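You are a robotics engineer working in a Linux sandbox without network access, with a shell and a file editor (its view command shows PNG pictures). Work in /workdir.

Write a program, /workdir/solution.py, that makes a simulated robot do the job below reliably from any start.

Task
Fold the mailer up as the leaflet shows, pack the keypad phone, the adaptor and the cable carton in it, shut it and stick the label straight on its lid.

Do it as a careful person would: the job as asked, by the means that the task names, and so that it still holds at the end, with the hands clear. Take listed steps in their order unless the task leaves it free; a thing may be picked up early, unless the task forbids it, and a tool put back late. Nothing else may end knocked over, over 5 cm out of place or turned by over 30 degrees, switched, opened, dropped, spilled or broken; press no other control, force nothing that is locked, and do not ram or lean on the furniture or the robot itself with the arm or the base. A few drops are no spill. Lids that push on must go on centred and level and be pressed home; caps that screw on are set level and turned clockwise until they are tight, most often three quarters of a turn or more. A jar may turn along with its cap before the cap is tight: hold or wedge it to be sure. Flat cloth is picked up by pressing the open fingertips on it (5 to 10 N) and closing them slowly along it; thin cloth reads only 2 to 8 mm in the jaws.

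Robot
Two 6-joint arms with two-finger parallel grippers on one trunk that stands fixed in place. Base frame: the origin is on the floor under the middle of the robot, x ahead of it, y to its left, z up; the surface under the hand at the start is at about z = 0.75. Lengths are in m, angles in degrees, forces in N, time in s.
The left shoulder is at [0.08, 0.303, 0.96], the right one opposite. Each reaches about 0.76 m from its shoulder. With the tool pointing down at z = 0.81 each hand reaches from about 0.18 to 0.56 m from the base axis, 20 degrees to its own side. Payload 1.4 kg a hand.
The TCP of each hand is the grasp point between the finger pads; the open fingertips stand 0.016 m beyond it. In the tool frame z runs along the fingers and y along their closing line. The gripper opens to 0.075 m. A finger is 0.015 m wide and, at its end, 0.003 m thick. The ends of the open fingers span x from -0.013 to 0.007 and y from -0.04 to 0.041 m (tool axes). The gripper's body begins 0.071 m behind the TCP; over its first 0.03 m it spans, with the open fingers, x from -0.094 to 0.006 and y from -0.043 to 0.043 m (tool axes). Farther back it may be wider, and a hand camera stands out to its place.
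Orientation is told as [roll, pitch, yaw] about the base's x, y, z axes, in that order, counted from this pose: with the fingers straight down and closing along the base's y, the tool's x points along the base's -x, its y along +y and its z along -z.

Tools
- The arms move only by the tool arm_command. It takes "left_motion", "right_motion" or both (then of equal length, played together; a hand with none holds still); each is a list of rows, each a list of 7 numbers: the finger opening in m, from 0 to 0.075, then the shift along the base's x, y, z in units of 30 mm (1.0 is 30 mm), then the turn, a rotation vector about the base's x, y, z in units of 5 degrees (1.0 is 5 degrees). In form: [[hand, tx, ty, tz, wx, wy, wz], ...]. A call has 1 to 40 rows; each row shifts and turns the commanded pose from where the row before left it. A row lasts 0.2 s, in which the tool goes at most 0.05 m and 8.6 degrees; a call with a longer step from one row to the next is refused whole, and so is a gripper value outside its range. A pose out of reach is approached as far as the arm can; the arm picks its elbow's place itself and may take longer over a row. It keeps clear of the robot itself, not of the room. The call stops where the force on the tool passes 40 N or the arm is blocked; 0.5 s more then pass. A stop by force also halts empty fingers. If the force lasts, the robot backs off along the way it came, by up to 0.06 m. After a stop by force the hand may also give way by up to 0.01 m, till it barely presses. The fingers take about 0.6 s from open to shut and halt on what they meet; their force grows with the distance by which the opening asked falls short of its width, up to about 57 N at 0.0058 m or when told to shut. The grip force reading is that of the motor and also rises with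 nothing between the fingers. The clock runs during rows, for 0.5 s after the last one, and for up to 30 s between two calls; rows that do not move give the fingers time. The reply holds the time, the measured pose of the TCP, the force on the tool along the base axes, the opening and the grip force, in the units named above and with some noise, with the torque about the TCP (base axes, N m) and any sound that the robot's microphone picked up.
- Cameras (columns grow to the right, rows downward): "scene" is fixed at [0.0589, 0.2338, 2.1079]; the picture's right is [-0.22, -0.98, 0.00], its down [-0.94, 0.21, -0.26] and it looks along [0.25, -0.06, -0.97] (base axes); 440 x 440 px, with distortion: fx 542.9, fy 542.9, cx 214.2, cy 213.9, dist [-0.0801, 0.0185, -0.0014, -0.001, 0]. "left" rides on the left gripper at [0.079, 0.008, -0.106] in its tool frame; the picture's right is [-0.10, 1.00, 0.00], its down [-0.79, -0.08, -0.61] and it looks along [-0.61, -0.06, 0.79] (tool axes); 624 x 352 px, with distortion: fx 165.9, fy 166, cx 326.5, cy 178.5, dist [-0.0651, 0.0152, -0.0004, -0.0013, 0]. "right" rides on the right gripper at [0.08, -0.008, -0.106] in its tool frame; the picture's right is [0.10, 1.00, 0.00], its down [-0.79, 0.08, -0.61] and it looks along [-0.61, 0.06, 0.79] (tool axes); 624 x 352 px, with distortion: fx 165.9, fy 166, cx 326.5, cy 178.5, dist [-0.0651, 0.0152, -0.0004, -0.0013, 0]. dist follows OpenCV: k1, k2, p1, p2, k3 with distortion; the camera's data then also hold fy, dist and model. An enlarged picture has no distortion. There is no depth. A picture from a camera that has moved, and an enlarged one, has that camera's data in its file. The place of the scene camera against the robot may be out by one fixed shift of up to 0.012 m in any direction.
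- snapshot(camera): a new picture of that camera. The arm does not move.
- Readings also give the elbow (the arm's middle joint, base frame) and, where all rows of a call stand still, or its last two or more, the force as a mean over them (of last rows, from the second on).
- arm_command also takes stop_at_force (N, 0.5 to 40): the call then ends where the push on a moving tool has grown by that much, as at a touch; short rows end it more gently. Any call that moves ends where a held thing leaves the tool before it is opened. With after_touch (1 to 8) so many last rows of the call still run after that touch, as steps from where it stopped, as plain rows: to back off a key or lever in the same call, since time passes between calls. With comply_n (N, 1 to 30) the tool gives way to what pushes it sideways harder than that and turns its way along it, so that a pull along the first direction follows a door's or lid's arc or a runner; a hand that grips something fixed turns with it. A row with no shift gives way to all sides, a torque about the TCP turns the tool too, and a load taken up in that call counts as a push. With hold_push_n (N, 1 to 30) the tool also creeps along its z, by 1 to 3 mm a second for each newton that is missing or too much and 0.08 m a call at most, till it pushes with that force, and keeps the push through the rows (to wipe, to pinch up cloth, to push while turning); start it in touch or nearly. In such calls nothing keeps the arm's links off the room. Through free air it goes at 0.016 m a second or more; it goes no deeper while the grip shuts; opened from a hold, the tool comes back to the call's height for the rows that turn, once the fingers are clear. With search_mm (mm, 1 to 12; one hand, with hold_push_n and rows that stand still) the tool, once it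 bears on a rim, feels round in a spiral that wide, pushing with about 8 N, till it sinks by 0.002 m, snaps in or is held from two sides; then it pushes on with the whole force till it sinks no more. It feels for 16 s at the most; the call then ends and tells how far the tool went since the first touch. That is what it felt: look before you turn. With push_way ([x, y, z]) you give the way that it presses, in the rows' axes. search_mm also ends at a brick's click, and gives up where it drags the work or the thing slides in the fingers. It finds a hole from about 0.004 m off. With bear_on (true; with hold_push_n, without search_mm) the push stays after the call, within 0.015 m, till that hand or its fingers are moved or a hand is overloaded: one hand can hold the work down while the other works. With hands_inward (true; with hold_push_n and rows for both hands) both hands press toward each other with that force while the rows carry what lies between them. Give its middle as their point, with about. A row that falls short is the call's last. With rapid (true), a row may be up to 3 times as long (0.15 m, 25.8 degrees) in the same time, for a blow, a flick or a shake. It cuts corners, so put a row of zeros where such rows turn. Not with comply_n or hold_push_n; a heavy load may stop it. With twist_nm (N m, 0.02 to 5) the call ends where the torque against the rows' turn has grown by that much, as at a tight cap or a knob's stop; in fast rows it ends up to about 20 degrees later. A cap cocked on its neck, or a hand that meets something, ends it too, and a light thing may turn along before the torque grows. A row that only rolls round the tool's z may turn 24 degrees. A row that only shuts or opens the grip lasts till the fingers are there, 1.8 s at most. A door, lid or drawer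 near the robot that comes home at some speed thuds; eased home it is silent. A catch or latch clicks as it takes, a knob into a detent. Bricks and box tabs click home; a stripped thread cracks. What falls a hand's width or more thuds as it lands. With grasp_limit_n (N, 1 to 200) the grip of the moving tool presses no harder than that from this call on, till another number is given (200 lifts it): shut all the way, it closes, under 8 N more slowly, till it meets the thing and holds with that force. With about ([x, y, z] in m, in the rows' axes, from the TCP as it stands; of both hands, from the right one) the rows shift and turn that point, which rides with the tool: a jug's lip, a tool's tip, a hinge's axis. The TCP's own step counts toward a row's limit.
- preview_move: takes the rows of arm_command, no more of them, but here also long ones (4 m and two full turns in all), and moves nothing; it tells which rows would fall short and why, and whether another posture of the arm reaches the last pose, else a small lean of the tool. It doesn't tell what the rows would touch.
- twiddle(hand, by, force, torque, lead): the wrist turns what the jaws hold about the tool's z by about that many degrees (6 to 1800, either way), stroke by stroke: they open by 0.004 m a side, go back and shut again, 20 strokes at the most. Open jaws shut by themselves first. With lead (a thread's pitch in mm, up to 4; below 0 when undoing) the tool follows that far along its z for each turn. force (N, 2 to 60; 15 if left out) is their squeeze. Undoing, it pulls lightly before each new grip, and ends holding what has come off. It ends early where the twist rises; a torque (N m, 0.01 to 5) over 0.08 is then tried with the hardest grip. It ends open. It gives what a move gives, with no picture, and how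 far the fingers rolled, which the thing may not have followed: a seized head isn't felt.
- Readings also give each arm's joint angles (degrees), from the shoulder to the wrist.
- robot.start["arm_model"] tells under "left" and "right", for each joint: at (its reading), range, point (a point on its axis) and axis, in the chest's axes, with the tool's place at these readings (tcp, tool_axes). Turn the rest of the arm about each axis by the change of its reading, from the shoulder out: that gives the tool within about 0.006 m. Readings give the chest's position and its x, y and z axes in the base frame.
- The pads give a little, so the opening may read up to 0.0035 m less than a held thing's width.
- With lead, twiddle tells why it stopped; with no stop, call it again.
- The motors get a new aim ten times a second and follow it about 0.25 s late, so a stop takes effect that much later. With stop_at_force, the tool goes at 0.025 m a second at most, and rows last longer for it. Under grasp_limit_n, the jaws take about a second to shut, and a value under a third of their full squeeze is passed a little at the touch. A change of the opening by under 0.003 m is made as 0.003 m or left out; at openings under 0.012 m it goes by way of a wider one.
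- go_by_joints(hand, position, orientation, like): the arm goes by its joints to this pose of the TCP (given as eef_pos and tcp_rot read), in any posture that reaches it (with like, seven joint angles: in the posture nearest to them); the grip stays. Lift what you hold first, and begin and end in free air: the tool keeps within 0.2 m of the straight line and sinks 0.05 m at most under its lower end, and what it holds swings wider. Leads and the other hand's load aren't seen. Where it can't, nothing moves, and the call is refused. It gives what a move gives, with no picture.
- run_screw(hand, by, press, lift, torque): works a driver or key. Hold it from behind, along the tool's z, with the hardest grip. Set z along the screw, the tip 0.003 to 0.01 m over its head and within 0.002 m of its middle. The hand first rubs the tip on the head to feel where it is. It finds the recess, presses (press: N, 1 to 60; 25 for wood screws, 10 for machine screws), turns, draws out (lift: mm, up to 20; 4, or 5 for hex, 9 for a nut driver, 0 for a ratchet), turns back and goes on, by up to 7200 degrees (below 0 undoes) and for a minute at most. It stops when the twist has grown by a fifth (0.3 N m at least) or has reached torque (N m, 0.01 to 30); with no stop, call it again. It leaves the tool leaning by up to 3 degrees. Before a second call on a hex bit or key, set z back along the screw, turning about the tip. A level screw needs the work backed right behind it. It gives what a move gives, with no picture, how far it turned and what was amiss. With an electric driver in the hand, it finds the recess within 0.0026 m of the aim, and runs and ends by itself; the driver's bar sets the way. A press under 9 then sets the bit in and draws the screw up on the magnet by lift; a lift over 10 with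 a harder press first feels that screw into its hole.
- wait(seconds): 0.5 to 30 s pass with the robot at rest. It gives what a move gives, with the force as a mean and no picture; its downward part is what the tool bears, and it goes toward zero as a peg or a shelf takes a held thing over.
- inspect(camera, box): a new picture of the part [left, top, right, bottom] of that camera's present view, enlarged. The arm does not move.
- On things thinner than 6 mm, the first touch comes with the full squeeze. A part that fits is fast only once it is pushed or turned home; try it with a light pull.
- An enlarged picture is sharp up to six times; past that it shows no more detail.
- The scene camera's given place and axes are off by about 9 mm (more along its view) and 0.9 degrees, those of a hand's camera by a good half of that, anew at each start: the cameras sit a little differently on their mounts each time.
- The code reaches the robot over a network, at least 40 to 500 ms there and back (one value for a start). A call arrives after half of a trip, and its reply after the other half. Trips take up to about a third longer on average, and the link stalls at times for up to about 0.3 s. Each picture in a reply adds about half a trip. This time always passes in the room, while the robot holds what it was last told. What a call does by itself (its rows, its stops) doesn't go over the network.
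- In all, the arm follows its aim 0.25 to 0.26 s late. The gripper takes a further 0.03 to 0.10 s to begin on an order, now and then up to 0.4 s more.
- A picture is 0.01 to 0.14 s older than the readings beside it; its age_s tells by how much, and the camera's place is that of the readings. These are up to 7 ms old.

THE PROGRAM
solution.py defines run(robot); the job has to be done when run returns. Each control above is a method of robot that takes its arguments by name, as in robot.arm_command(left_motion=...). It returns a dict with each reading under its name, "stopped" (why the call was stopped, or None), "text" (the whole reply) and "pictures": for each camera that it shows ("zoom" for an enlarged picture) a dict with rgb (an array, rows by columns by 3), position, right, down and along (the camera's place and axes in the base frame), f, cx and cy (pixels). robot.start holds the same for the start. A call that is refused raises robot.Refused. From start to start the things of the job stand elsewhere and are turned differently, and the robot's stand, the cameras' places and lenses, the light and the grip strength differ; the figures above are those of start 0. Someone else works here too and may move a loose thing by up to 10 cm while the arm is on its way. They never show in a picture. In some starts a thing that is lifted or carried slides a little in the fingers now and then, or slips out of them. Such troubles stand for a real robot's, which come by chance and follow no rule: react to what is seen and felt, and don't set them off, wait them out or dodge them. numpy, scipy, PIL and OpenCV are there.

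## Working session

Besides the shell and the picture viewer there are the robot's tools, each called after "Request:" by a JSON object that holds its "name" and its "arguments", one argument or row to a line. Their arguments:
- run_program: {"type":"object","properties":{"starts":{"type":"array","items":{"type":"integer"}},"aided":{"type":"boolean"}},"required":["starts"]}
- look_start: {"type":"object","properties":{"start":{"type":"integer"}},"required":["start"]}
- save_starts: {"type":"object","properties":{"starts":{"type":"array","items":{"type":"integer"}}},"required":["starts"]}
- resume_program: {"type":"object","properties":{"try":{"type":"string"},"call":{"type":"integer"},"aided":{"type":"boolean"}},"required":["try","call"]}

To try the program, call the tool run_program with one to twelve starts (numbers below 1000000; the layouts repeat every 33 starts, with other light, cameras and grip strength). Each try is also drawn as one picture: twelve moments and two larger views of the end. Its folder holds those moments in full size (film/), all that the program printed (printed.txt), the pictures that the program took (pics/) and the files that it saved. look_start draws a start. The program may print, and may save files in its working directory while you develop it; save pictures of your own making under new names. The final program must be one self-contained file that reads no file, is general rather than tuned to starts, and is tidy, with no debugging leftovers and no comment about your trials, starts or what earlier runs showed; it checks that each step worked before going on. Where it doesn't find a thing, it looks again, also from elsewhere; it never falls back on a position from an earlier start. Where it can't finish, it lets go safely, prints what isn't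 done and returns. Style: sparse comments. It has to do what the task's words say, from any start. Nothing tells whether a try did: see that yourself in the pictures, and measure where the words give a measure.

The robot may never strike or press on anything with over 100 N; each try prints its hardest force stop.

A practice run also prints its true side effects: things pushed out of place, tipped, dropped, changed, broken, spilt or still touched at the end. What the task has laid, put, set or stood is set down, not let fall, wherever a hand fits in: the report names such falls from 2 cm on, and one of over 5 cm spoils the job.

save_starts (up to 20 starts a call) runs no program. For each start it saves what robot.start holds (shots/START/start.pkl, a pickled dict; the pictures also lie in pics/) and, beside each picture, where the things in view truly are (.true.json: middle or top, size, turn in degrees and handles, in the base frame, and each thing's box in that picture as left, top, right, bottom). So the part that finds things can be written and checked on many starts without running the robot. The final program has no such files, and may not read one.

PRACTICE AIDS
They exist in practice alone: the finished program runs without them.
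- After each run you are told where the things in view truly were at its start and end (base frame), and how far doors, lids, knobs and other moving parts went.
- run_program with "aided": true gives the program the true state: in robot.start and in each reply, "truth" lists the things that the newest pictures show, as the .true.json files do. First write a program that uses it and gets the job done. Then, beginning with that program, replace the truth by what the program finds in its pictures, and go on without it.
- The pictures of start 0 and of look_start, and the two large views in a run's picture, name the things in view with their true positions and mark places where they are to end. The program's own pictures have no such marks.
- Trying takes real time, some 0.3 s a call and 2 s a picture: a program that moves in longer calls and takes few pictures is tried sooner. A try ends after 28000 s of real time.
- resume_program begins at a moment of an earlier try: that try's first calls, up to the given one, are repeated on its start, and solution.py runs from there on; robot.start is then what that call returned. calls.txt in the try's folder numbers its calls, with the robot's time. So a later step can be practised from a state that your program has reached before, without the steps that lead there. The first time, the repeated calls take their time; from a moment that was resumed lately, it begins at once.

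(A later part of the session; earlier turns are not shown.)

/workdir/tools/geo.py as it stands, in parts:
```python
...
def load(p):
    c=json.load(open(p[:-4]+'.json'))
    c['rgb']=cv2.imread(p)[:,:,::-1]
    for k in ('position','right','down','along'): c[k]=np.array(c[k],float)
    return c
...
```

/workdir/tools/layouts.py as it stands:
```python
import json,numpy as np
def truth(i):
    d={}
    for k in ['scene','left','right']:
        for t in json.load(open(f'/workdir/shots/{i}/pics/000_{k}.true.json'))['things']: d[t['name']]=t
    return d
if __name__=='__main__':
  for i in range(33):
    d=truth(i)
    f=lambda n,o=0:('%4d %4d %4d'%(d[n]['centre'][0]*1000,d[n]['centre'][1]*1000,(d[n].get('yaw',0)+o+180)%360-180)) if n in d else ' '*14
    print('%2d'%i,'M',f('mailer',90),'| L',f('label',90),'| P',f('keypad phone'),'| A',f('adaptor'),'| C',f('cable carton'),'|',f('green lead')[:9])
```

```bash
cd /workdir; cat src/b_see.py src/c_eyes.py
```

```text
class View:
    """A picture and the camera that took it."""

    def __init__(self, picture):
        self.rgb = np.asarray(picture["rgb"])
        self.o = vec(*picture["position"])
        axes = np.column_stack([picture[k] for k in ("right", "down", "along")])
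        self.R = Rotation.from_matrix(axes).as_matrix()
        self.f = vec(picture["f"], picture.get("fy", picture["f"]))
        self.c = vec(picture["cx"], picture["cy"])
        self.dist = np.zeros(5) if picture.get("dist") is None else vec(*picture["dist"])
        self.size = vec(*self.rgb.shape[1::-1])
        self.log = np.log(cv2.GaussianBlur(self.rgb.astype(np.float32), (0, 0), 0.8) + 6)
        self.hue = cv2.GaussianBlur(self.log[..., [1, 0]] - self.log[..., [0, 2]], (0, 0), 1.0)

    def moved(self, x, pivot):
        view, turn = copy.copy(self), expm(x[3:])
        view.o, view.R = pivot + turn @ (self.o - pivot) + x[:3], turn @ self.R
        return view

    def project(self, P):
        Q = (P - self.o) @ self.R
        n = np.clip(Q[..., :2] / np.maximum(Q[..., 2:], 1e-3), -4, 4)
        x, y = n[..., 0], n[..., 1]
        k1, k2, p1, p2, _ = self.dist
        r = x * x + y * y
        s = 1 + k1 * r + k2 * r * r
        return np.stack([x * s + 2 * p1 * x * y + p2 * (r + 2 * x * x),
                         y * s + p1 * (r + 2 * y * y) + 2 * p2 * x * y], -1) * self.f + self.c

    def rays(self, px):
        n = ((np.asarray(px, float) - self.c) / self.f).reshape(-1, 1, 2)
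        n = cv2.undistortPoints(n, np.eye(3), self.dist)[:, 0]
        return np.c_[n, np.ones(len(n))] @ self.R.T

    def lift(self, px, z):
        d = self.rays(px)
        return self.o + d * (z - self.o[2]) / d[:, 2:]

    def shows(self, px, margin=0):
        return ((px > margin) & (px < self.size - 1 - margin)).all(-1)

    def sample(self, image, px):
        px = px.astype(np.float32)
        return cv2.remap(image, px[..., 0], px[..., 1], cv2.INTER_LINEAR, borderMode=cv2.BORDER_REPLICATE)


def mirrored(half):
    return half + [(u, -v) for u, v in half[::-1]]


def blank_panels():
    """Each panel's parent, the way it reaches out from its crease, and its outline in mm."""
    panels = {
        "floor": (None, (0, 0), mirrored([(-54, 95.7), (54, 95.7)])),
        "front": ("floor", (-1, 0), mirrored([(-106, 2), (-109, 8), (-116.2, 10.5), (-116.2, 92.2), (-54, 92.2)])),
        "back": ("floor", (1, 0), mirrored([(54, 92.2), (117, 92.2)])),
        "lid": ("back", (1, 0), mirrored([(117, 84.5), (221.5, 84.5)])),
        "tuck": ("lid", (1, 0), mirrored([(221.5, 80), (260, 80), (272, 74), (278, 57)])),
    }
    ear = [(56.5, 92.2), (56.5, 139), (60, 142), (99.5, 142), (113.5, 118), (115, 92.2)]
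    sides = {
        "front ear": ("front", [(-u, v) for u, v in ear[::-1]]),
        "back ear": ("back", ear),
        "outer": ("floor", [(-55.5, 95.7), (-55.5, 158.8), (55.5, 158.8), (55.5, 95.7)]),
        "top": ("outer", [(-52, 158.8), (-52, 165.6), (52, 165.6), (52, 158.8)]),
        "inner": ("top", [(-52, 165.6), (-48.5, 227.6), (48.5, 227.6), (52, 165.6)]),
        "wing": ("lid", [(120, 84.5), (126, 103), (137, 117), (151, 130), (164, 138.5), (196, 138.5), (215, 84.5)]),
    }
    for hand, s in SIDE.items():
        for name, (parent, outline) in sides.items():
            parent = f"{hand} {parent}" if parent in sides else parent
            panels[f"{hand} {name}"] = (parent, (0, s), [(u, s * v) for u, v in outline[::s]])
    return panels


class Mailer:
    """Where the mailer lies and how far each crease is folded."""

    PANELS = blank_panels()
    CARD = 0.003

    def __init__(self, frame, folds=None):
        self.frame = frame
        self.folds = dict.fromkeys(self.PANELS, 0.0) | (folds or {})

    def varied(self, x, names=()):
        f = self.frame
        folds = {n: self.folds[n] + np.degrees(a) for n, a in zip(names, x[3:])}
        return Mailer(Frame(f.o[0] + x[0], f.o[1] + x[1], f.yaw + np.degrees(x[2])), self.folds | folds)

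    @classmethod
    def outline(cls, name):
        flat = np.array(cls.PANELS[name][2]) / 1000
        return np.c_[flat, np.full(len(flat), cls.CARD / 2)]

    def placements(self):
        """For each panel, the turn and shift that take it from the flat blank to its place."""
        placed = {None: (self.frame.R, self.frame.o)}
        for name, (parent, way, _) in self.PANELS.items():
            R, t = placed[parent]
            if self.folds[name]:
                way = vec(*way, 0)
                crease = way * (self.outline(name) @ way).min() + (0, 0, self.CARD / 2)
                turn = expm(cross(way, (0, 0, 1)) * np.radians(self.folds[name]))
                R, t = R @ turn, t + R @ (crease - turn @ crease)
            placed[name] = R, t
        del placed[None]
        return placed

    def polygons(self):
        return {name: self.outline(name) @ R.T + t for name, (R, t) in self.placements().items()}

    def silhouette(self, view):
        mask = np.zeros(view.rgb.shape[:2], np.uint8)
        for corners in self.polygons().values():
            ring = np.concatenate([np.linspace(a, b, 4, False) for a, b in zip(corners, np.roll(corners, -1, 0))])
            cv2.fillPoly(mask, [np.round(view.project(ring) * 8).astype(np.int32)], 1, shift=3)
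        return mask


def rim_samples(spacing=0.005):
    """Points along the edges of all panels, each with its edge's direction and its panel's number."""
    rows = []
    for k, name in enumerate(Mailer.PANELS):
        corners = Mailer.outline(name)
        for a, b in zip(corners, np.roll(corners, -1, 0)):
            n = int(np.linalg.norm(b - a) / spacing)
            rows += [np.r_[a + (b - a) * (i + 0.5) / n, unit(b - a), k] for i in range(n) if n > 1]
    rows = np.array(rows)
    return rows[:, :3], rows[:, 3:6], rows[:, 6].astype(int)


RIM, RIM_WAY, RIM_PANEL = rim_samples()


def rim(mailer, eye):
    """The edge samples on the faces turned to the eye, their directions and the ways out of the card."""
    R, t = (np.array(a)[RIM_PANEL] for a in zip(*mailer.placements().values()))
    P, way, normal = np.einsum("nij,nj->ni", R, RIM) + t, np.einsum("nij,nj->ni", R, RIM_WAY), R[:, :, 2]
    facing = np.sign(((eye - P) * normal).sum(1))[:, None]
    return P + facing * normal * Mailer.CARD / 2, way, np.cross(normal, way)


def find_edges(view, mailer, reach):
    """Where, within reach pixels of the model's outline, the picture turns from card to bench."""
    P, way, out = rim(mailer, view.o)
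    px = view.project(P)
    along = view.project(P + 1e-3 * way) - px
    normal = along[:, ::-1] * (-1, 1) / (np.linalg.norm(along, axis=1)[:, None] + 1e-9)
    normal *= np.sign((normal * (view.project(P + 1e-3 * out) - px)).sum(1))[:, None]
    ray = P - view.o
    use = view.shows(px, 8) & (ray @ view.R[:, 2] > 0.4 * np.linalg.norm(ray, axis=1))
    beyond = px[:, None] + normal[:, None] * vec(2.5, 4, 6)[:, None]
    use &= ~view.sample(mailer.silhouette(view), beyond).any(1)
    s = np.arange(-reach - 4, reach + 4.1, 0.5)
    line = px[:, None] + normal[:, None] * s[:, None]
    hue, light = view.sample(view.hue, line), view.sample(view.log, line)[..., 1]

    def drop(a, k):
        return a[:, 8 - k:len(s) - 8 - k] - a[:, 8 + k:len(s) - 8 + k]

    score = drop(hue[..., 0], 6) + 0.3 * drop(light, 4) if reach > 5 else drop(light, 2)
    score *= (hue[:, :-16, 1] > 0.25) & (hue[:, 16:, 1] > 0.35) & (drop(hue[..., 0], 8) > 0.05)
    j, i = np.clip(score.argmax(1), 1, score.shape[1] - 2), np.arange(len(P))
    a, b, c = score[i, j - 1], score[i, j], score[i, j + 1]
    offset = s[8 + j] + 0.5 * np.clip(0.5 * (a - c) / np.minimum(a - 2 * b + c, -1e-6), -1, 1)
    found = use & (b > 0.1)
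    return found, (px + normal * offset[:, None])[found], normal[found], use.sum()


def fit_outline(vary, spread, reaches):
    """Fits the unknowns of vary(x) -> (views, mailer) to the outline seen in the pictures.

    Gives them, their covariance and the share of the outline that was found where it should be.
    """
    x = np.zeros(len(spread))
    for reach in reaches:
        views, mailer = vary(x)
        edges = [find_edges(view, mailer, reach) for view in views]

        def misses(x):
            views, mailer = vary(x)
            return np.concatenate([((view.project(rim(mailer, view.o)[0][found]) - px) * normal).sum(1)
                                   for view, (found, px, normal, _) in zip(views, edges)])

        miss, scale = misses(x), max(0.5, reach / 5)
        J = np.column_stack([(misses(x + d) - miss) / 1e-5 for d in 1e-5 * np.eye(len(x))])
        step = np.zeros(len(x))
        for _ in range(12):
            weight = 1 / (scale ** 2 + (miss + J @ step) ** 2)
            information = (J.T * weight) @ J / 4 + np.diag(spread ** -2.0)
            step = -np.linalg.solve(information, (J.T * weight) @ miss / 4 + x / spread ** 2)
        x = x + step
    share = (abs(miss + J @ step) < 1).sum() / max(1, sum(e[3] for e in edges))
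    return x, np.linalg.inv(information), share


def search_blank(view, near=None, cell=0.004):
    """Matches the flat blank, at every place and heading or near a frame, against the card's colour."""
    n = int(0.31 / cell)
    middle, span = (vec(0.45, 0), 0.28) if near is None else (near.o, 0.05)
    steps = cell * np.arange(-n - int(span / cell), n + int(span / cell) + 1)
    x, y = np.meshgrid(middle[0] + steps, middle[1] + steps, indexing="ij")
    P = np.dstack([x, y, np.full_like(x, BENCH)])
    px, ray = view.project(P), P - view.o
    hue = view.sample(view.hue, px)
    warm = view.shows(px) & (ray @ view.R[:, 2] > 0.4 * np.linalg.norm(ray, axis=2))
    warm &= (hue[..., 1] > 0.3) & (hue[..., 0] < -0.05)
    if warm.sum() < 100:
        return 0.0, Mailer(near or Frame(*middle, 0))
    pale = hue[..., 0] - 0.4 * hue[..., 1]
    split = np.percentile(pale[warm], [25, 92]).mean()
    card = np.where(warm, np.clip((pale - split) / 0.08, -1, 1), 0).astype(np.float32)
    best = (-np.inf,)
    for yaw in range(-180, 180, 4) if near is None else near.yaw + np.arange(-8, 9, 2):
        shape = np.zeros((2 * n + 1, 2 * n + 1), np.uint8)
        for corners in Mailer(Frame(0, 0, yaw)).polygons().values():
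            cv2.fillPoly(shape, [np.round((corners[:, 1::-1] / cell + n) * 8).astype(np.int32)], 1, shift=3)
        pattern = 2.0 * shape - cv2.dilate(shape, np.ones((11, 11), np.uint8))
        score = cv2.matchTemplate(card, pattern.astype(np.float32), cv2.TM_CCORR) / abs(pattern).sum()
        i, j = np.unravel_index(score.argmax(), score.shape)
        best = max(best, (score[i, j], x[i + n, 0], y[0, j + n], yaw))
    return best[0], Mailer(Frame(*best[1:]))


def about(view_pivot, pivot, axes):
    """The shifts and turns about one pivot that unit moves along and about these axes make at another."""
    return np.block([[axes, np.cross(axes.T, view_pivot - pivot).T], [np.zeros((3, 3)), axes]])


class Eyes:
    """The three cameras, with what has been learnt of their errors and those of the arms."""

    SCENE_SPREAD = vec(0.008, 0.008, 0.012, 0.015, 0.015, 0.015)
    FINGER_TIPS = np.array([(0.006, -0.039, TIP), (0.006, 0.039, TIP)])

    def __init__(self, rig):
        self.rig = rig
        self.scene_error = np.zeros(6)
        self.scene = View(rig.robot.start["pictures"]["scene"])

    def take(self, camera, box=None):
        """A picture as the robot gives it, with the state of the arm that carries the camera."""
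        if box is None:
            view = View(self.rig.robot.snapshot(camera=camera)["pictures"][camera])
        else:
            view = View(self.rig.robot.inspect(camera=camera, box=[int(b) for b in box])["pictures"]["zoom"])
        arm = self.rig.arm.get(camera)
        return camera, view, arm and arm.reading, arm and arm.error_terms(arm.q)

    def placed(self, shot):
        camera, view, tool, terms = shot
        if camera == "scene":
            return view.moved(self.scene_error, view.o)
        errors = self.rig.arm[camera].errors
        mount = np.r_[tool.R @ errors[-6:-3], tool.R @ errors[-3:]]
        return view.moved(mount, view.o).moved(terms @ errors[:-6], tool.p)

    def look(self, camera, box=None):
        return self.placed(self.take(camera, box))

    def scene_box(self, centre, radius):
        view = self.scene.moved(self.scene_error, self.scene.o)
        half = min(radius * view.f[0] / ((centre - view.o) @ view.R[:, 2]), view.size.min() / 2 - 1)
        middle = np.clip(view.project(centre), half, view.size - 1 - half)
        return [*(middle - half), *(middle + half)]

    def overview(self, centre, radius):
        return self.look("scene", self.scene_box(centre, radius))

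    def finger_tips(self, shots):
        """The pixels of the two open fingertips: the peaks of what stays dark in all these pictures."""
        _, view, tool, _ = shots[0]
        light, found = np.max([shot[1].rgb[..., 0] for shot in shots], 0).astype(float), []
        expected = view.project(tool.p + self.FINGER_TIPS @ tool.R.T)
        mm = np.linalg.norm(expected[0] - expected[1]) / 78
        for x, y in expected:
            left, top = int(x - 14 * mm), int(y - 14 * mm)
            patch = cv2.GaussianBlur(light[top:int(y + 22 * mm), left:int(x + 14 * mm)], (0, 0), 0.8)
            dark = patch < 0.55 * np.median(patch[:int(6 * mm)])
            count, labels, stats, _ = cv2.connectedComponentsWithStats(dark.astype(np.uint8))
            if count < 2:
                return None
            ys, xs = np.nonzero(labels == 1 + stats[1:, cv2.CC_STAT_AREA].argmax())
            found.append((left + xs[ys < ys.min() + mm].mean(), top + ys.min() - 0.5))
        shift = np.array(found) - expected
        return np.array(found) if (abs(shift[0] - shift[1]) < (7 * mm, 2.5 * mm)).all() else None

    def calibrate(self, shots, tips, mailer):
        """Fits the errors of arms and cameras, and the blank's place, to pictures of the flat blank."""
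        n = len(Arm.MEAN)
        part = {"left": slice(0, n), "right": slice(n, 2 * n), "scene": slice(2 * n, 2 * n + 6)}
        spread = np.r_[Arm.SPREAD, Arm.SPREAD, self.SCENE_SPREAD, 0.1, 0.1, 0.5]
        mean = np.r_[Arm.MEAN, Arm.MEAN, np.zeros(9)]
        sightings = [self.first_sight(shot, mailer) for shot in shots]
        for _ in range(3):
            now = np.r_[self.rig.arm["left"].errors, self.rig.arm["right"].errors, self.scene_error, 0, 0, 0]
            blocks = []
            for shot, (seen, pivot, covariance) in ((a, b) for a, b in zip(shots, sightings) if b):
                camera, view, tool, terms = shot
                placed, frame, A = self.placed(shot), mailer.frame, np.zeros((6, len(now)))
                turn = frame.R @ seen.R @ placed.R.T
                y = np.r_[frame.out(seen.o) - pivot - turn @ (placed.o - pivot), logm(turn)]
                A[:, -3:] = -about(pivot, frame.o, np.eye(3))[:, [0, 1, 5]]
                if camera == "scene":
                    A[:, part[camera]] = about(pivot, placed.o, np.eye(3))
                else:
                    A[:, part[camera]] = np.c_[terms, about(pivot, placed.o, tool.R)]
                root = np.linalg.inv(np.linalg.cholesky(covariance + np.diag([0.0008] * 3 + [0.003] * 3) ** 2))
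                blocks.append((root @ A, root @ y))
            for shot, px in tips:
                camera, view, tool, _ = shot
                errors, A = self.rig.arm[camera].errors[-6:], np.zeros((4, len(now)))

                def shown(e):
                    mounted = view.moved(np.r_[tool.R @ e[:3], tool.R @ e[3:]], view.o)
                    return mounted.project(tool.p + self.FINGER_TIPS @ tool.R.T).ravel() / (0.003 * view.f[0])

                A[:, part[camera].stop - 6:part[camera].stop] = np.transpose(
                    [(shown(errors + d) - shown(errors)) / 1e-5 for d in 1e-5 * np.eye(6)])
                blocks.append((A, px.ravel() / (0.003 * view.f[0]) - shown(errors)))
            weights = np.ones(len(blocks))
            for _ in range(4):
                step = np.linalg.lstsq(np.vstack([np.diag(1 / spread)] + [w * A for w, (A, _) in zip(weights, blocks)]),
                                       np.concatenate([(mean - now) / spread] + [w * y for w, (_, y) in zip(weights, blocks)]),
                                       rcond=None)[0]
                misfit = np.array([np.mean((A @ step - y) ** 2) for A, y in blocks])
                weights = 1 / np.sqrt(1 + misfit / 4)
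            for hand in HANDS:
                self.rig.arm[hand].errors = (now + step)[part[hand]]
            self.scene_error = (now + step)[part["scene"]]
            mailer = mailer.varied(step[-3:])
        return mailer, misfit

    def first_sight(self, shot, mailer):
        """The camera's pose in the blank's frame, as this picture alone gives it."""
        camera, _, tool, _ = shot
        view = self.placed(shot)
        pivot = mailer.frame.o if camera == "scene" else tool.p
        score, near = search_blank(view, mailer.frame)
        x, covariance, share = fit_outline(lambda x: ([view.moved(x, pivot)], near),
                                           vec(0.02, 0.02, 0.02, 0.1, 0.1, 0.1), (16, 12, 8, 5, 3, 3))
        if share < 0.3:
            return None
        seen = view.moved(x, pivot)
        seen.o, seen.R = near.frame.into(seen.o), near.frame.R.T @ seen.R
        return seen, pivot, covariance
```

```bash
cd /workdir; cat src/d_job.py src/e_fold.py dev.py exp.py build.sh; cat tools/env.py
```

```text
def lean(hand, pitch=0.0, roll=0.0, yaw=0.0):
    """A tool turned by yaw towards the other hand, its top leant out to its own side and to the robot."""
    return ry(-pitch) @ rx(-SIDE[hand] * roll) @ rz(-SIDE[hand] * yaw)


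class Job:
    def __init__(self, robot):
        self.rig = Rig(robot)
        self.arm = self.rig.arm
        self.eyes = Eyes(self.rig)
        self.mailer = Mailer(Frame(0.4, 0, 0))

    @property
    def frame(self):
        return self.mailer.frame

    def pose(self, *arguments, **named):
        return self.mailer.frame.pose(*arguments, **named)

    def park(self, *hands):
        spots = {h: Pose(vec(0.26, SIDE[h] * 0.47, 0.96), rz(SIDE[h] * 20) @ DOWN, OPEN) for h in hands}
        self.rig.move(0.04, 7.5, **spots)

    def find_blank(self):
        view = self.eyes.overview(vec(0.45, 0, BENCH), 0.45)
        score, mailer = search_blank(view)
        x, _, share = fit_outline(lambda x: ([view], mailer.varied(x)), vec(0.02, 0.02, 0.1), (6, 4, 3))
        self.mailer = mailer.varied(x)
        return score, share

    def calibrate(self, frame, places):
        shots, tips = [self.eyes.take("scene", self.eyes.scene_box(self.frame.out((0.07, 0, 0)), 0.29))], []
        for hand in HANDS:
            close = []
            for u, v, z, *turn in places:
                self.rig.move(0.04, 7.5, **{hand: frame.pose((u, SIDE[hand] * v, z), lean(hand, *turn), OPEN)})
                shots.append(self.eyes.take(hand))
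                if turn[0] > 20:
                    close.append(self.eyes.take(hand, (256, 110, 396, 210)))
            px = self.eyes.finger_tips(close) if close else None
            if px is not None:
                tips.append((close[0], px))
            self.rig.nudge(hand, (0, 0, 0.06), 0.04)
            self.park(hand)
        self.mailer, misfit = self.eyes.calibrate(shots, tips, self.mailer)
        return misfit

    def touch(self, p, turn, force=(0, 0, 0)):
        """The pose of the shut fingers whose lowest corner is at the height of p."""
        R = turn @ DOWN
        return self.pose(vec(*p) + (0, 0, 0.0055 * abs(R[2, 0]) + 0.003 * abs(R[2, 1])), turn, 0, push=force)

    def drag(self, frames, spots):
        """Presses two fingertips on these spots of the flat blank and slides it through the frames."""
        start, paths, ends = self.frame, {}, {}
        for hand, spot in spots.items():
            turn = rz(-start.yaw) @ lean(hand, 5, 25, 45)
            first = self.touch((*spot, Mailer.CARD), turn)
            way = [f.out((*spot, 0)) - start.out((*spot, 0)) for f in [start] + frames]
            path = [first, first.pushing((0, 0, -5))]
            for a, b in zip(way, way[1:]):
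                push = 3.2 * unit(b - a + 1e-9) - (0, 0, 5)
                path += [first.shifted(a).pushing(push), first.shifted(b).pushing(push)]
            last = first.shifted(way[-1])
            paths[hand] = path + [last.pushing((0, 0, -5)), last, last.shifted((0, 0, 0.02))]
            ends[hand] = last.shifted((0, 0, 0.1))
        self.rig.move(0.04, 7.5, **{h: p[0].shifted((0, 0, 0.08)) for h, p in paths.items()})
        self.rig.move(0.012, **paths)
        self.rig.move(0.04, **ends)
        self.park(*HANDS)


ROUGH = ((-0.02, 0.06, 0.12, 10, 10, 30), (0.0, 0.12, 0.12, 0, 25, 90))
FINE = ((0.0, 0.22, 0.09, 0, 10, 90), (0.08, 0.15, 0.09, 25, 30, 70), (-0.02, 0.12, 0.09, 0, 40, 90),
        (-0.11, 0.02, 0.07, 5, 10, 80), (-0.04, -0.03, 0.09, 30, 20, 40), (-0.07, 0.15, 0.06, -5, -10, 0),
        (0.0, 0.08, 0.08, 30, 0, -20), (-0.02, 0.02, 0.04, 15, 0, 0))


UP = vec(0, 0, 1)


class Folder(Job):
    def finger(self, p, turn, w=0.0, side=(1, 0, 0), depth=0.0, push=(0, 0, 0)):
        """The pose that puts the pad of the finger on that side at p, reaching past it by depth."""
        y = np.sign((turn @ DOWN)[:, 1] @ vec(*side)) * w / 2
        return self.pose(p, turn, w, (0, y, TIP - depth), push)

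    def hold(self, hand, u, v, turn, force=20):
        on = self.touch((u, v, Mailer.CARD), turn)
        self.rig.move(0.04, 7.5, **{hand: on.shifted(0.07 * UP)})
        self.rig.move(0.015, **{hand: [on.shifted(0.006 * UP), on, on.pushing(-force * UP)]})

    def let_go(self, hand):
        aim = self.arm[hand].aim
        free = Pose(aim.p, aim.R, aim.w)
        self.rig.move(0.025, **{hand: [free, free.shifted(0.01 * UP), free.shifted(0.09 * UP)]})

    def pry_front(self):
        """With one finger on the floor and one at the edge, cracks the front crease."""
        def span(angle=0, w=OPEN, far=0, near=0, z=0):
            pose = self.finger((-0.0445, -0.04, Mailer.CARD + z), lean("right", 2.3 - angle, 0, 90), w, push=-far * UP)
            return pose.pushing(-near * UP, (0, w / 2, TIP))

        move = self.rig.move
        move(0.04, 7.5, right=span(z=0.06))
        move(0.015, right=span(z=0.008))
        self.rig.settle("right")
        move(0.01, right=[span(), span(far=16, near=4)])
        move(1, rest=8, options=dict(grasp_limit_n=9), right=span(far=16, near=4).opened(0))
        w = self.arm["right"].reading.w
        move(1, 3, right=[span(a, w, 20, n).opened(0) for a, n in ((0, 0), (8, -3), (16, -4), (24, -3), (35, -2))])
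        move(1, rest=2, options=dict(grasp_limit_n=200), right=span(35, w, 12).opened(OPEN))
        move(0.02, right=[span(35), span(25, z=0.04)])

    def on_front(self, angle, pitch, w=OPEN, r=0.05, push=(0, 0, 0)):
        """The near finger's pad at the front wall's edge or, once the wall is steeper, its tip on the wall."""
        along, back = vec(-cos(angle), 0, sin(angle)), vec(-sin(angle), 0, -cos(angle))
        turn, crease = lean("right", pitch, 25, 90), vec(-0.054, -0.05, 0.0015)
        reach, depth = (0.062, 0.062 - r) if angle < 90 - pitch else (r, 0)
        pose = self.finger(crease + reach * along + 0.0015 * back, turn, w, (-1, 0, 0), push=push)
        return pose.shifted(depth * self.frame.R @ vec(sin(pitch), 0, -cos(pitch)))

    def raise_front(self):
        move = self.rig.move
        low = lambda u, z: self.finger((u, -0.05, z), lean("right", 32, 25, 90), OPEN, (-1, 0, 0))
        move(0.04, 7.5, right=low(-0.125, 0.04))
        self.hold("left", 0.005, 0.06, lean("left", 0, 40, 90))
        move(0.01, right=low(-0.122, 0.014))
        self.rig.settle("right")
        move(0.005, right=[low(-0.119, 0.006), low(-0.107, 0.006)])
        move(0.005, right=[self.on_front(a, 32, push=(1.5, 0, 1.5)) for a in (17, 25, 35)])
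        move(0.006, right=[self.on_front(a, 32, push=(1.5, 0, 1)) for a in (45, 57, 60)])

    def pinch_front(self, angle, r=0.034, w=0.0, lift=0.0, roll=0.0):
        """The pose that holds the front wall at this angle, with the blank rolled about its front crease."""
        tilt = rx(roll)
        p = vec(-0.054, -0.05, 0.0015 + lift) + tilt @ vec(-r * cos(angle), 0, r * sin(angle))
        return self.pose(p, tilt @ lean("right", 90 - angle, 25, 90), w)

    def on_lid(self, angle, v=0.064, r=0.174, below=0.005):
        along, back = vec(cos(angle), 0, sin(angle)), vec(sin(angle), 0, -cos(angle))
        pitch = np.interp(angle, (0, 60), (28, 5))
        return self.pose(vec(0.054, v, 0.0015) + r * along + below * back, lean("left", pitch, 50, 0), 0)

    def raise_back(self):
        move = self.rig.move
        move(0.008, right=[self.on_front(58, 32, r=0.04), self.pinch_front(58, 0.036, 0.016)])
        move(1, rest=3, right=self.pinch_front(58, 0.036))
        self.let_go("left")
        start = self.on_lid(3, 0.1)
        move(0.04, 7.5, left=start.shifted(0.07 * UP))
        move(0.01, right=[self.pinch_front(a, 0.036) for a in (75, 90, 112, 90, 75)])
        move(0.01, right=self.pinch_front(75, 0.036, lift=0.032, roll=10))
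        move(0.015, left=start)
        self.rig.settle("left")
        move(0.01, left=self.on_lid(4))
        move(0.01, right=self.pinch_front(62, 0.036))
        move(1, rest=3, right=self.pinch_front(62, 0.036, 0.03))
        move(0.02, right=self.pinch_front(62, 0.1, 0.03))
        self.hold("right", -0.005, -0.05, lean("right", 15, 35, 90))
        for angles in ((10, 20, 30), (45, 60, 75), (88, 100), (80, 60, 48)):
            move(0.02, left=[self.on_lid(a) for a in angles])
        self.let_go("right")
        self.hold("right", 0, -0.185, lean("right", 10, 20, 90))
        for angles in ((60, 75, 90, 105), (120, 135, 150), (160, 168), (150, 135, 120, 105, 90, 75)):
            move(0.02, left=[self.on_lid(a) for a in angles])
        move(0.03, left=self.on_lid(75, 0.17))


# ---------------- development only ----------------
import base64, pickle, zlib, traceback
np.set_printoptions(precision=3, suppress=True, linewidth=200)


Top = Job
while Top.__subclasses__(): Top = Top.__subclasses__()[0]


def freeze(o):
    if isinstance(o, Job): return ('@', 'Job', freeze(vars(o)))
    if isinstance(o, Spy): return ('@spy',)
    if isinstance(o, dict): return {k: freeze(v) for k, v in o.items() if k not in ('pictures', 'truth', 'text')}
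    if isinstance(o, list): return [freeze(v) for v in o]
    if type(o).__name__ in ('Rig', 'Arm', 'Pose', 'Frame', 'Eyes', 'View', 'Mailer', 'Job', 'Thing'):
        d = {k: v for k, v in vars(o).items() if not (type(o).__name__ == 'Eyes' and k == 'rig') and k not in ('log', 'hue')}
        if 'rgb' in d: d['rgb'] = None
        return ('@', type(o).__name__, freeze(d))
    return o


def thaw(o, spy):
    if isinstance(o, tuple) and len(o) and isinstance(o[0], str) and o[0] == '@spy': return spy
    if isinstance(o, tuple) and len(o) and isinstance(o[0], str) and o[0] == '@':
        x = object.__new__(Top if o[1] == "Job" else globals()[o[1]]); vars(x).update(thaw(o[2], spy))
        if o[1] == 'Pose' and 'push' in vars(x): x.load = np.r_[x.push, cross(TIP * x.R[:, 2], x.push)]
        return x
    if isinstance(o, dict): return {k: thaw(v, spy) for k, v in o.items()}
    if isinstance(o, list): return [thaw(v, spy) for v in o]
    return o


class Spy:
    def __init__(s, robot):
        s.r = robot; s.start = robot.start; s.Refused = robot.Refused; s.n = 0; s.parts = {}; s.seen = []; s.note(robot.start)
        s.job = None; s.fmax = 0

    def note(s, r):
        for t in r.get('truth') or []: s.parts[t['name']] = t
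        if r.get('truth'): s.seen = [t['name'] for t in r['truth']]

    def __getattr__(s, name):
        f = getattr(s.r, name)

        def call(**k):
            r = f(**k); s.n += 1; s.note(r)
            if r['stopped']: print('  [%d] STOP' % s.n, r['stopped'][:70])
            for l in r['text'].split('\n'):
                if name == 'arm_command' and l.strip() and not l.startswith(('clock', 'left_', 'right_', 'chest', 'left joints', 'right joints', 'stops so far', 'stopped in')): print('  [%d] >>' % s.n, l[:220])
            return r
        return call


SPY = None


def ckpt(name):
    pickle.dump((SPY.n, freeze(SPY.job), SPY.parts), open('ck_%s.pkl' % name, 'wb')); print('== ckpt', name, 'call', SPY.n)


def say(tag='', *hands):
    s, j = SPY, SPY.job
    f = j.mailer.frame; out = '%d %s' % (s.n, tag)
    for h in hands:
        a = j.rig.arm[h]
        out += ' %s%s F%s w%.0f' % (h[0].upper(), np.round(f.into(a.actual.point()) * 1000).astype(int), np.round(a.force @ f.R).astype(int), a.reading.w * 1000)
    if 'mailer' in s.parts:
        m = s.parts['mailer']
        out += ' m%s %.0f' % (np.round(f.into(m['centre']) * 1000).astype(int), wrap(m['yaw'] + 90 - f.yaw)) + (' t%.0f' % m['tilt'] if m['tilt'] else '')
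        out += ' ' + ' '.join('%s=%.0f' % (''.join(x[0] for x in n.split()[1:]) + ('g' if 'wing' in n else ''), s.parts[n]['now']) for n in sorted(s.seen) if 'now' in s.parts[n] and abs(s.parts[n]['now']) > 1.4)
    print(out.replace('[ ', '[').replace('[ ', '[').replace('   ', ' ').replace('  ', ' '))


def zoom(c=(0, 0, 0.03), r=0.17):
    return SPY.job.eyes.overview(SPY.job.mailer.frame.out(c), r)


def begin(robot):
    global SPY
    SPY = Spy(robot)
    if STATE:
        SPY.n, frozen, parts = pickle.loads(zlib.decompress(base64.b64decode(STATE)))
        SPY.parts = parts | SPY.parts
        SPY.job = thaw(frozen, SPY); SPY.job.eyes.rig = SPY.job.rig; SPY.job.arm = SPY.job.rig.arm
    else:
        SPY.job = Top(SPY)
    return SPY.job


def cheat(gauge=(0.010, -0.002)):
    m = SPY.parts['mailer']; j = SPY.job
    j.mailer = Mailer(Frame(m['centre'][0] - gauge[0], m['centre'][1] - gauge[1], wrap(m['yaw'] + 90)), j.mailer.folds)


import sys
QUIET = [False]
_move = Rig.move


def _logged(self, *a, **k):
    ok = _move(self, *a, **k)
    f = sys._getframe(1)
    while f.f_code.co_name in ('nudge', '<lambda>', 'go'): f = f.f_back
    if not QUIET[0] and f.f_code.co_name not in ('park', 'calibrate'):
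        say('%s+%d' % (f.f_code.co_name[:9], f.f_lineno - f.f_code.co_firstlineno), *[h for h in HANDS if h in k])
    return ok


Rig.move = _logged
def run(robot):
    j=begin(robot)
    j.pry_front(); ckpt('pried')
    j.raise_front(); ckpt('front')
    j.raise_back(); ckpt('back'); zoom((0.03,0,0.08),0.25)
#!/bin/bash
# build.sh final | build.sh [run# ckptname]
cd /workdir
if [ "$1" = final ]; then cat src/*.py > solution.py; python3 -m py_compile solution.py; exit; fi
python3 - "$@" <<'P'
import sys,glob,base64,zlib,pickle
st=''
if len(sys.argv)>2:
    run=sorted(glob.glob("/workdir/runs/"+(sys.argv[1] if "_" in sys.argv[1] else "%03d_*"%int(sys.argv[1]))))[-1]
    raw=open(run+'/ck_%s.pkl'%sys.argv[2],'rb').read(); st=base64.b64encode(zlib.compress(raw)).decode()
    print('resume',run.split('/')[-1],'call',pickle.loads(raw)[0])
src=''.join(open(f).read() for f in sorted(glob.glob('/workdir/src/*.py')))
open('/workdir/solution.py','w').write(src+open('/workdir/dev.py').read()+'\nSTATE=%r\n'%st+open('/workdir/exp.py').read())
P
python3 -m py_compile solution.py
import sys,pickle,time,glob; sys.path.insert(0,'/workdir/tools')
exec(''.join(open(f).read() for f in sorted(glob.glob('/workdir/src/*.py'))))
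np.set_printoptions(precision=3,suppress=True,linewidth=200)
START=pickle.load(open('/workdir/shots/22/start.pkl','rb'))
```

View /workdir/start0/pics/000_scene.png

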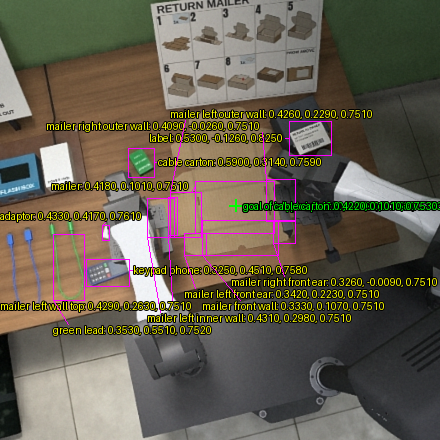

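```bash
cd /workdir; ls view runs | head -100; ls runs/035_start22 runs/035_start22/film; cat runs/035_start22/printed.txt; python3 -c "
import json;d=json.load(open('shots/22/pics/000_scene.true.json'));print(json.dumps(d)[:3500])"
```

```text
runs:
003_start3
004_start16
005_start16
006_start16
007_start16
008_start13
009_start22
010_start22
011_start22
012_start22
013_start22
014_start22
015_start13
015_start22
016_start22
017_start22
018_start22
019_start22
020_start22
021_start22
022_start13
022_start22
023_start22
024_start22
025_start22
026_start22
027_start22
028_start22
029_start22
030_start22
031_start22
032_start22
033_start22
034_start22
035_start22

view:
a.png
b.png
c22.txt
m0.png
m1.png
m2.png
runs/035_start22:
calls.txt
ck_back.pkl
ck_front.pkl
ck_pried.pkl
film
film.png
pics
printed.txt
solution.py

runs/035_start22/film:
00_92s.png
01_99s.png
02_109s.png
03_115s.png
04_124s.png
05_132s.png
06_149s.png
07_158s.png
08_168s.png
09_179s.png
10_191s.png
11_194s.png
64 pry_front+7 R[-82 -39 62] F[-2 -3 0] w75 m[10 -2 2] -0 
65 pry_front+8 R[-82 -39 10] F[-1 0 2] w75 m[10 -2 2] -0 
66 pry_front+10 R[-87 -41 -2] F[2 1 24] w75 m[10 -2 1] -0 
67 pry_front+11 R[-86 -41 -1] F[-1 0 25] w68 m[8 -2 1] -0 
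68 pry_front+13 R[-75 -40 18] F[1 3 20] w65 m[8 -2 1] -0 fw=38
69 pry_front+14 R[-82 -40 24] F[-2 0 10] w74 m[13 -2 2] -0 fw=9
70 pry_front+15 R[-81 -40 57] F[4 3 -1] w75 m[13 -2 2] -0 fw=12
== ckpt pried call 70
71 raise_fro+3 R[-94 -50 59] F[1 1 0] w75 m[13 -2 2] -0 fw=12
72 hold+2 L[4 60 76] F[-3 1 0] w0 m[13 -2 2] -0 fw=12
73 hold+3 L[-2 65 -1] F[-1 1 26] w0 m[13 -2 1] -0 fw=12
74 raise_fro+5 R[-92 -51 32] F[0 0 2] w75 m[13 -2 1] -0 fw=12
75 raise_fro+7 R[-87 -52 25] F[-10 -6 16] w75 m[13 -2 1] -0 fw=12
76 raise_fro+8 R[-68 -49 45] F[-3 0 -3] w75 m[14 -2 1] -0 fw=27
77 raise_fro+9 R[-57 -51 58] F[-2 0 -4] w75 m[15 -3 1] 1 fw=42
== ckpt front call 77
78 raise_bac+2 R[-83 -56 24] F[-1 0 1] w16 m[19 -3 1] 3 fw=29
79 raise_bac+3 R[-69 -55 39] F[-3 -3 7] w3 m[19 -3 1] 3 fw=54
80 let_go+3 L[5 59 95] F[3 0 -1] w0 m[20 -3 2] 2 fw=54
81 raise_bac+6 L[181 103 21] F[-4 0 0] w0 m[21 -3 2] 2 t1 fw=54
82 raise_bac+7 R[-50 -46 47] F[0 1 2] w2 m[30 4 5] 1 t2 fw=70 row=2
83 raise_bac+8 R[-53 -61 70] F[3 3 -1] w3 m[24 -5 25] 2 t10 bw=2 fw=64 llwg=-5 l=4 row=2 rwt=2
84 raise_bac+9 L[190 92 1] F[-2 0 8] w0 m[24 -10 17] 1 t10 bw=4 fw=61 l=6
85 raise_bac+11 L[211 77 19] F[-4 4 10] w0 m[24 -11 17] -0 t10 bw=4 fw=62 l=6
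86 raise_bac+12 R[-70 -39 45] F[-4 -4 6] w3 m[20 1 3] -5 t1 fw=62 lbe=2 llwg=2
  [87] >> right hand out of reach, approached as far as the arm can: row 1 (row 1: the arm can't take that pose from this posture; short by 0.0 m and 4.0 degrees)
87 raise_bac+13 R[-69 -39 45] F[0 0 0] w29 m[20 1 2] -5 fw=51
88 raise_bac+14 R[-104 -62 77] F[1 0 -2] w29 m[20 1 2] -5 fw=50
89 hold+2 R[-8 -62 63] F[-2 -2 0] w0 m[20 1 2] -5 fw=50
  [90] STOP stopped in row 10 (right hand): the force on the tool passed its limit
90 hold+3 R[-4 -58 9] F[0 0 1] w0 m[21 2 2] -5 fw=49
91 raise_bac+17 L[140 76 46] F[-4 0 1] w0 m[20 2 1] -5 fw=49
  [92] >> left hand out of reach, approached as far as the arm can: row 7 (row 7: the arm can't take that pose from this posture; short by 0.039 m and 8.0 degrees)
92 raise_bac+17 L[114 74 123] F[-4 1 -2] w0 m[20 2 1] -5 fw=49
93 raise_bac+17 L[36 59 198] F[4 1 0] w0 m[20 2 1] -5 fw=49
94 raise_bac+17 L[103 67 73] F[-1 0 1] w0 m[20 2 1] -5 fw=49
95 let_go+3 R[-14 -67 88] F[0 1 -1] w0 m[20 2 2] -5 fw=49
96 hold+2 R[-10 -192 65] F[-3 0 0] w0 m[20 2 2] -5 
97 hold+3 R[-18 -198 -3] F[-5 0 37] w0 m[20 2 2] -5 
98 raise_bac+21 L[23 61 195] F[0 1 0] w0 m[20 2 2] -5 fw=49
  [99] STOP stopped in row 2 (right hand): the force on the tool passed its limit 
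99 raise_bac+21 L[22 61 197] F[-1 0 -1] w0 m[20 2 2] -5 fw=49
100 raise_bac+21 L[-113 62 41] F[0 1 2] w0 m[20 2 2] -5 fw=49
101 raise_bac+21 L[106 63 168] F[-5 -1 0] w0 m[20 2 2] -5 
102 raise_bac+22 L[103 171 166] F[-5 -2 -1] w0 m[20 2 2] -5 
== ckpt back call 102
{"time_s": 0.0, "things": [{"name": "mailer", "centre": [0.383, -0.005, 0.751], "size": [0.191, 0.108, 0.003], "yaw": -96.0, "tilt": 0, "foot_top_z": [0.75, 0.753], "box": [212, 222, 280, 285]}, {"name": "keypad phone", "centre": [0.407, 0.303, 0.758], "size": [0.047, 0.108, 0.017], "yaw": 165.0, "tilt": 0, "foot_top_z": [0.75, 0.767], "box": [136, 345, 184, 392]}, {"name": "mailer inside", "top": [0.387, -0.005, 0.753], "size": [0.147, 0.081], "yaw": -96.0}, {"name": "adaptor", "centre": [0.557, 0.204, 0.761], "size": [0.038, 0.072, 0.023], "yaw": -84.0, "tilt": 0, "foot_top_z": [0.75, 0.773], "box": [116, 286, 148, 310]}, {"name": "cable carton", "centre": [0.68, 0.129, 0.759], "size": [0.042, 0.064, 0.018], "yaw": 166.0, "tilt": 0, "foot_top_z": [0.75, 0.768], "box": [94, 229, 126, 259]}, {"name": "label", "centre": [0.544, -0.313, 0.825], "size": [0.09, 0.064, 0.0], "yaw": -106.0, "tilt": 0, "foot_top_z": [0.825, 0.826], "box": [228, 109, 270, 144]}, {"name": "mailer right front ear", "centre": [0.287, -0.111, 0.751], "handles": [[0.289, -0.129, 0.751]], "moves": "turns", "axis": [-0.99, 0.11, 0.0], "pivot": [0.287, -0.087, 0.751], "now": -0.0, "shut_open": [90.0, 0.0], "box": [280, 235, 305, 263]}, {"name": "mailer right outer wall", "centre": [0.369, -0.132, 0.751], "moves": "turns", "axis": [-0.99, 0.11, 0.0], "pivot": [0.373, -0.1, 0.751], "now": -0.0, "shut_open": [90.0, 0.0], "box": [245, 211, 294, 248]}, {"name": "mailer right wall top", "centre": [0.365, -0.166, 0.751], "moves": "turns", "axis": [-0.99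, 0.11, 0.0], "pivot": [0.366, -0.163, 0.751], "now": 0.0, "shut_open": [90.0, 0.0], "box": [276, 216, 294, 228]}, {"name": "mailer front wall", "centre": [0.299, 0.005, 0.751], "moves": "turns", "axis": [0.11, 0.99, 0.0], "pivot": [0.33, 0.001, 0.751], "now": -0.0, "shut_open": [90.0, 0.0], "box": [249, 248, 299, 311]}, {"name": "mailer right inner wall", "centre": [0.361, -0.2, 0.751], "handles": [[0.359, -0.223, 0.751]], "moves": "turns", "axis": [-0.99, 0.11, 0.0], "pivot": [0.365, -0.169, 0.751], "now": 0.0, "shut_open": [90.0, 0.0], "box": [289, 204, 307, 226]}, {"name": "mailer right back ear", "centre": [0.454, -0.13, 0.751], "handles": [[0.448, -0.147, 0.751]], "moves": "turns", "axis": [-0.99, 0.11, 0.0], "pivot": [0.459, -0.106, 0.751], "now": 0.0, "shut_open": [90.0, 0.0], "box": [226, 198, 246, 222]}, {"name": "mailer back wall", "centre": [0.468, -0.014, 0.751], "moves": "turns", "axis": [-0.11, -0.99, 0.0], "pivot": [0.437, -0.011, 0.751], "now": -0.0, "shut_open": [90.0, 0.0], "box": [192, 209, 244, 261]}, {"name": "mailer left front ear", "centre": [0.313, 0.12, 0.751], "handles": [[0.319, 0.138, 0.751]], "moves": "turns", "axis": [0.99, -0.11, 0.0], "pivot": [0.308, 0.097, 0.751], "now": -0.0, "shut_open": [90.0, 0.0]}, {"name": "mailer left wall top", "centre": [0.401, 0.157, 0.751], "moves": "turns", "axis": [0.99, -0.11, 0.0], "pivot": [0.401, 0.153, 0.751], "now": 0.0, "shut_open": [90.0, 0.0], "box": [180, 301, 188, 309]}, {"name": "mailer left inner wall", "centre": [0.405, 0.191, 0.751], "handles": [[0.408, 0.214, 0.751]], "moves": "turns", "axis": [0.99, -0.11, 0.0], "pivot": [0.402, 0.16, 0.751], "now": 0.0, "shut_open": [90.0, 0.0], "box": [164, 303, 202, 345]}]}
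```

```bash
cd /workdir; ls pics runs/00[3-7]*/pics | head -60; python3 tools/layouts.py | head -50
```

```text
pics:

runs/003_start3/pics:
000_left.json
000_left.png
000_right.json
000_right.png
000_scene.json
000_scene.png
001_scene.json
001_scene.png
002_zoom.json
002_zoom.png
003_zoom.json
003_zoom.png
004_zoom.json
004_zoom.png
005_zoom.json
005_zoom.png
006_zoom.json
006_zoom.png
007_zoom.json
007_zoom.png

runs/004_start16/pics:
000_left.json
000_left.png
000_right.json
000_right.png
000_scene.json
000_scene.png
002_zoom.json
002_zoom.png
003_zoom.json
003_zoom.png
004_zoom.json
004_zoom.png
005_zoom.json
005_zoom.png
006_zoom.json
006_zoom.png
007_zoom.json
007_zoom.png
008_zoom.json
008_zoom.png
009_zoom.json
009_zoom.png
010_zoom.json
010_zoom.png
011_zoom.json
011_zoom.png

runs/005_start16/pics:
000_left.json
000_left.png
000_right.json
000_right.png
000_scene.json
000_scene.png

 0 M  418  101   -4 | L  530 -126    9 | P  325  451 -173 | A  433  417 -119 | C  590  314  108 |  353  551
 1 M  401  -30   -1 | L  472 -260   -7 | P  352  323   20 | A  521  245   39 | C  472  347  -30 |  353  451
 2 M  483  -68 -122 | L  469 -414   11 | P  381  135  111 | A  494  232  131 | C  721   96  -59 |          
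 3 M  424  -12    0 | L  509 -290  -27 | P  419  319  101 | A  715  196 -148 | C  555  261  -12 |  403  401
 4 M  406 -109  106 | L  437 -281  -12 | P  240  252  155 | A  479  223   14 | C  356  300  -62 |  303  401
 5 M  326   66  -17 | L  403 -262   -4 | P  229  319   -3 | A  342  374    0 | C  524  248   -1 |          
 6 M  380   25   16 | L  520 -287   -7 | P  426  333  113 | A  656  244 -109 | C  539  268 -123 |          
 7 M  422  122    4 | L  393 -222    5 | P  379  410 -145 | A  545  344  160 | C  557  441  120 |          
 8 M  446   42  -21 | L  545 -300  -26 | P  412  260  -65 | A  633  246  156 | C  726  126 -166 |          
 9 M  355    6  -17 | L  388 -309    7 | P  426  337 -146 | A  557  267 -132 | C  535  173  105 |          
10 M  433  -86  -29 | L  393 -408   -8 | P  331  172  -11 | A  514  205    3 | C  417  198   -5 |  403  351
11 M  465  104  -87 | L  390 -315    0 | P  408  281  -75 | A  623  292  116 | C  514  367   28 |          
12 M  413  -57   24 | L  416 -358   -8 | P  390  271   77 | A  556  208  147 | C  632  230   -3 |  403  401
13 M  361   28    4 | L  492 -286   21 | P  355  357  131 | A  561  262   79 | C  627  171  -80 |  353  451
14 M  368  135    5 | L  484 -156    7 | P  323  420  140 | A  550  330 -119 | C  453  349  -92 |  353  551
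15 M  405  136  -25 | L  543 -134    5 | P  384  422   -8 | A  667  326   76 | C  484  441  -55 |          
16 M  442   10    4 | L  554 -224  -12 | P  434  315  -68 | A  695  184  -19 | C  554  240  -63 |  403  451
17 M  538   35 -180 | L  621 -251   -3 | P  413  391   21 | A  431  252  166 | C  592  378 -127 |  453  501
18 M  447  -67  -28 | L  453 -413   10 | P  410  228   28 | A  658   92 -123 | C  624  189   80 |  403  351
19 M  472 -176   80 | L  479 -389   -5 | P  287  127  -12 | A  593  194   18 | C  402  261   30 |  353  351
20 M  461   42   -8 | L  602 -214   20 | P  453  373  -63 | A  601  234  -79 | C  655  341  -84 |  453  501
21 M  406  -85    5 | L  473 -350   -1 | P  426  214 -145 | A  548  128   93 | C  543  213  162 |  353  351
22 M  383   -5   -6 | L  544 -313  -16 | P  407  303  165 | A  557  204  -84 | C  680  129  166 |          
23 M  336  -52   -2 | L  433 -259  -12 | P  297  299  175 | A  487  351  -39 | C  589  182   52 |          
24 M  380   88  -11 | L  447 -204    4 | P  560  334   96 | A  666  331  162 | C  405  424  166 |          
25 M  360  -57    4 | L  451 -356    0 | P  534  164    2 | A  302  255  130 | C  413  299  108 |          
26 M  287   -6    3 | L  428 -308   18 | P  449  282  -29 | A  546  200  151 | C  654  294  137 |  303  451
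27 M  356  -66   15 | L  368 -361    2 | P  287  312  -78 | A  402  307   34 | C  453  196  -79 |          
28 M  466   89  -10 | L  536 -263   32 | P  377  296  161 | A  508  393 -114 | C  630  278  123 |          
29 M  355   38   14 | L  448 -258   23 | P  309  375   64 | A  488  308   -2 | C  636  315  -92 |          
30 M  390    9  -12 | L  522 -275  -22 | P  403  298   41 | A  518  315  -96 | C  575  164  -20 |  403  401
31 M  327    4   -5 | L  410 -224    4 | P  343  395  -69 | A  455  396   20 | C  515  300  102 |          
32 M  434   85   11 | L  558 -219   39 | P  374  376  110 | A  508  472 -110 | C  573  357   13 |  403  551
```

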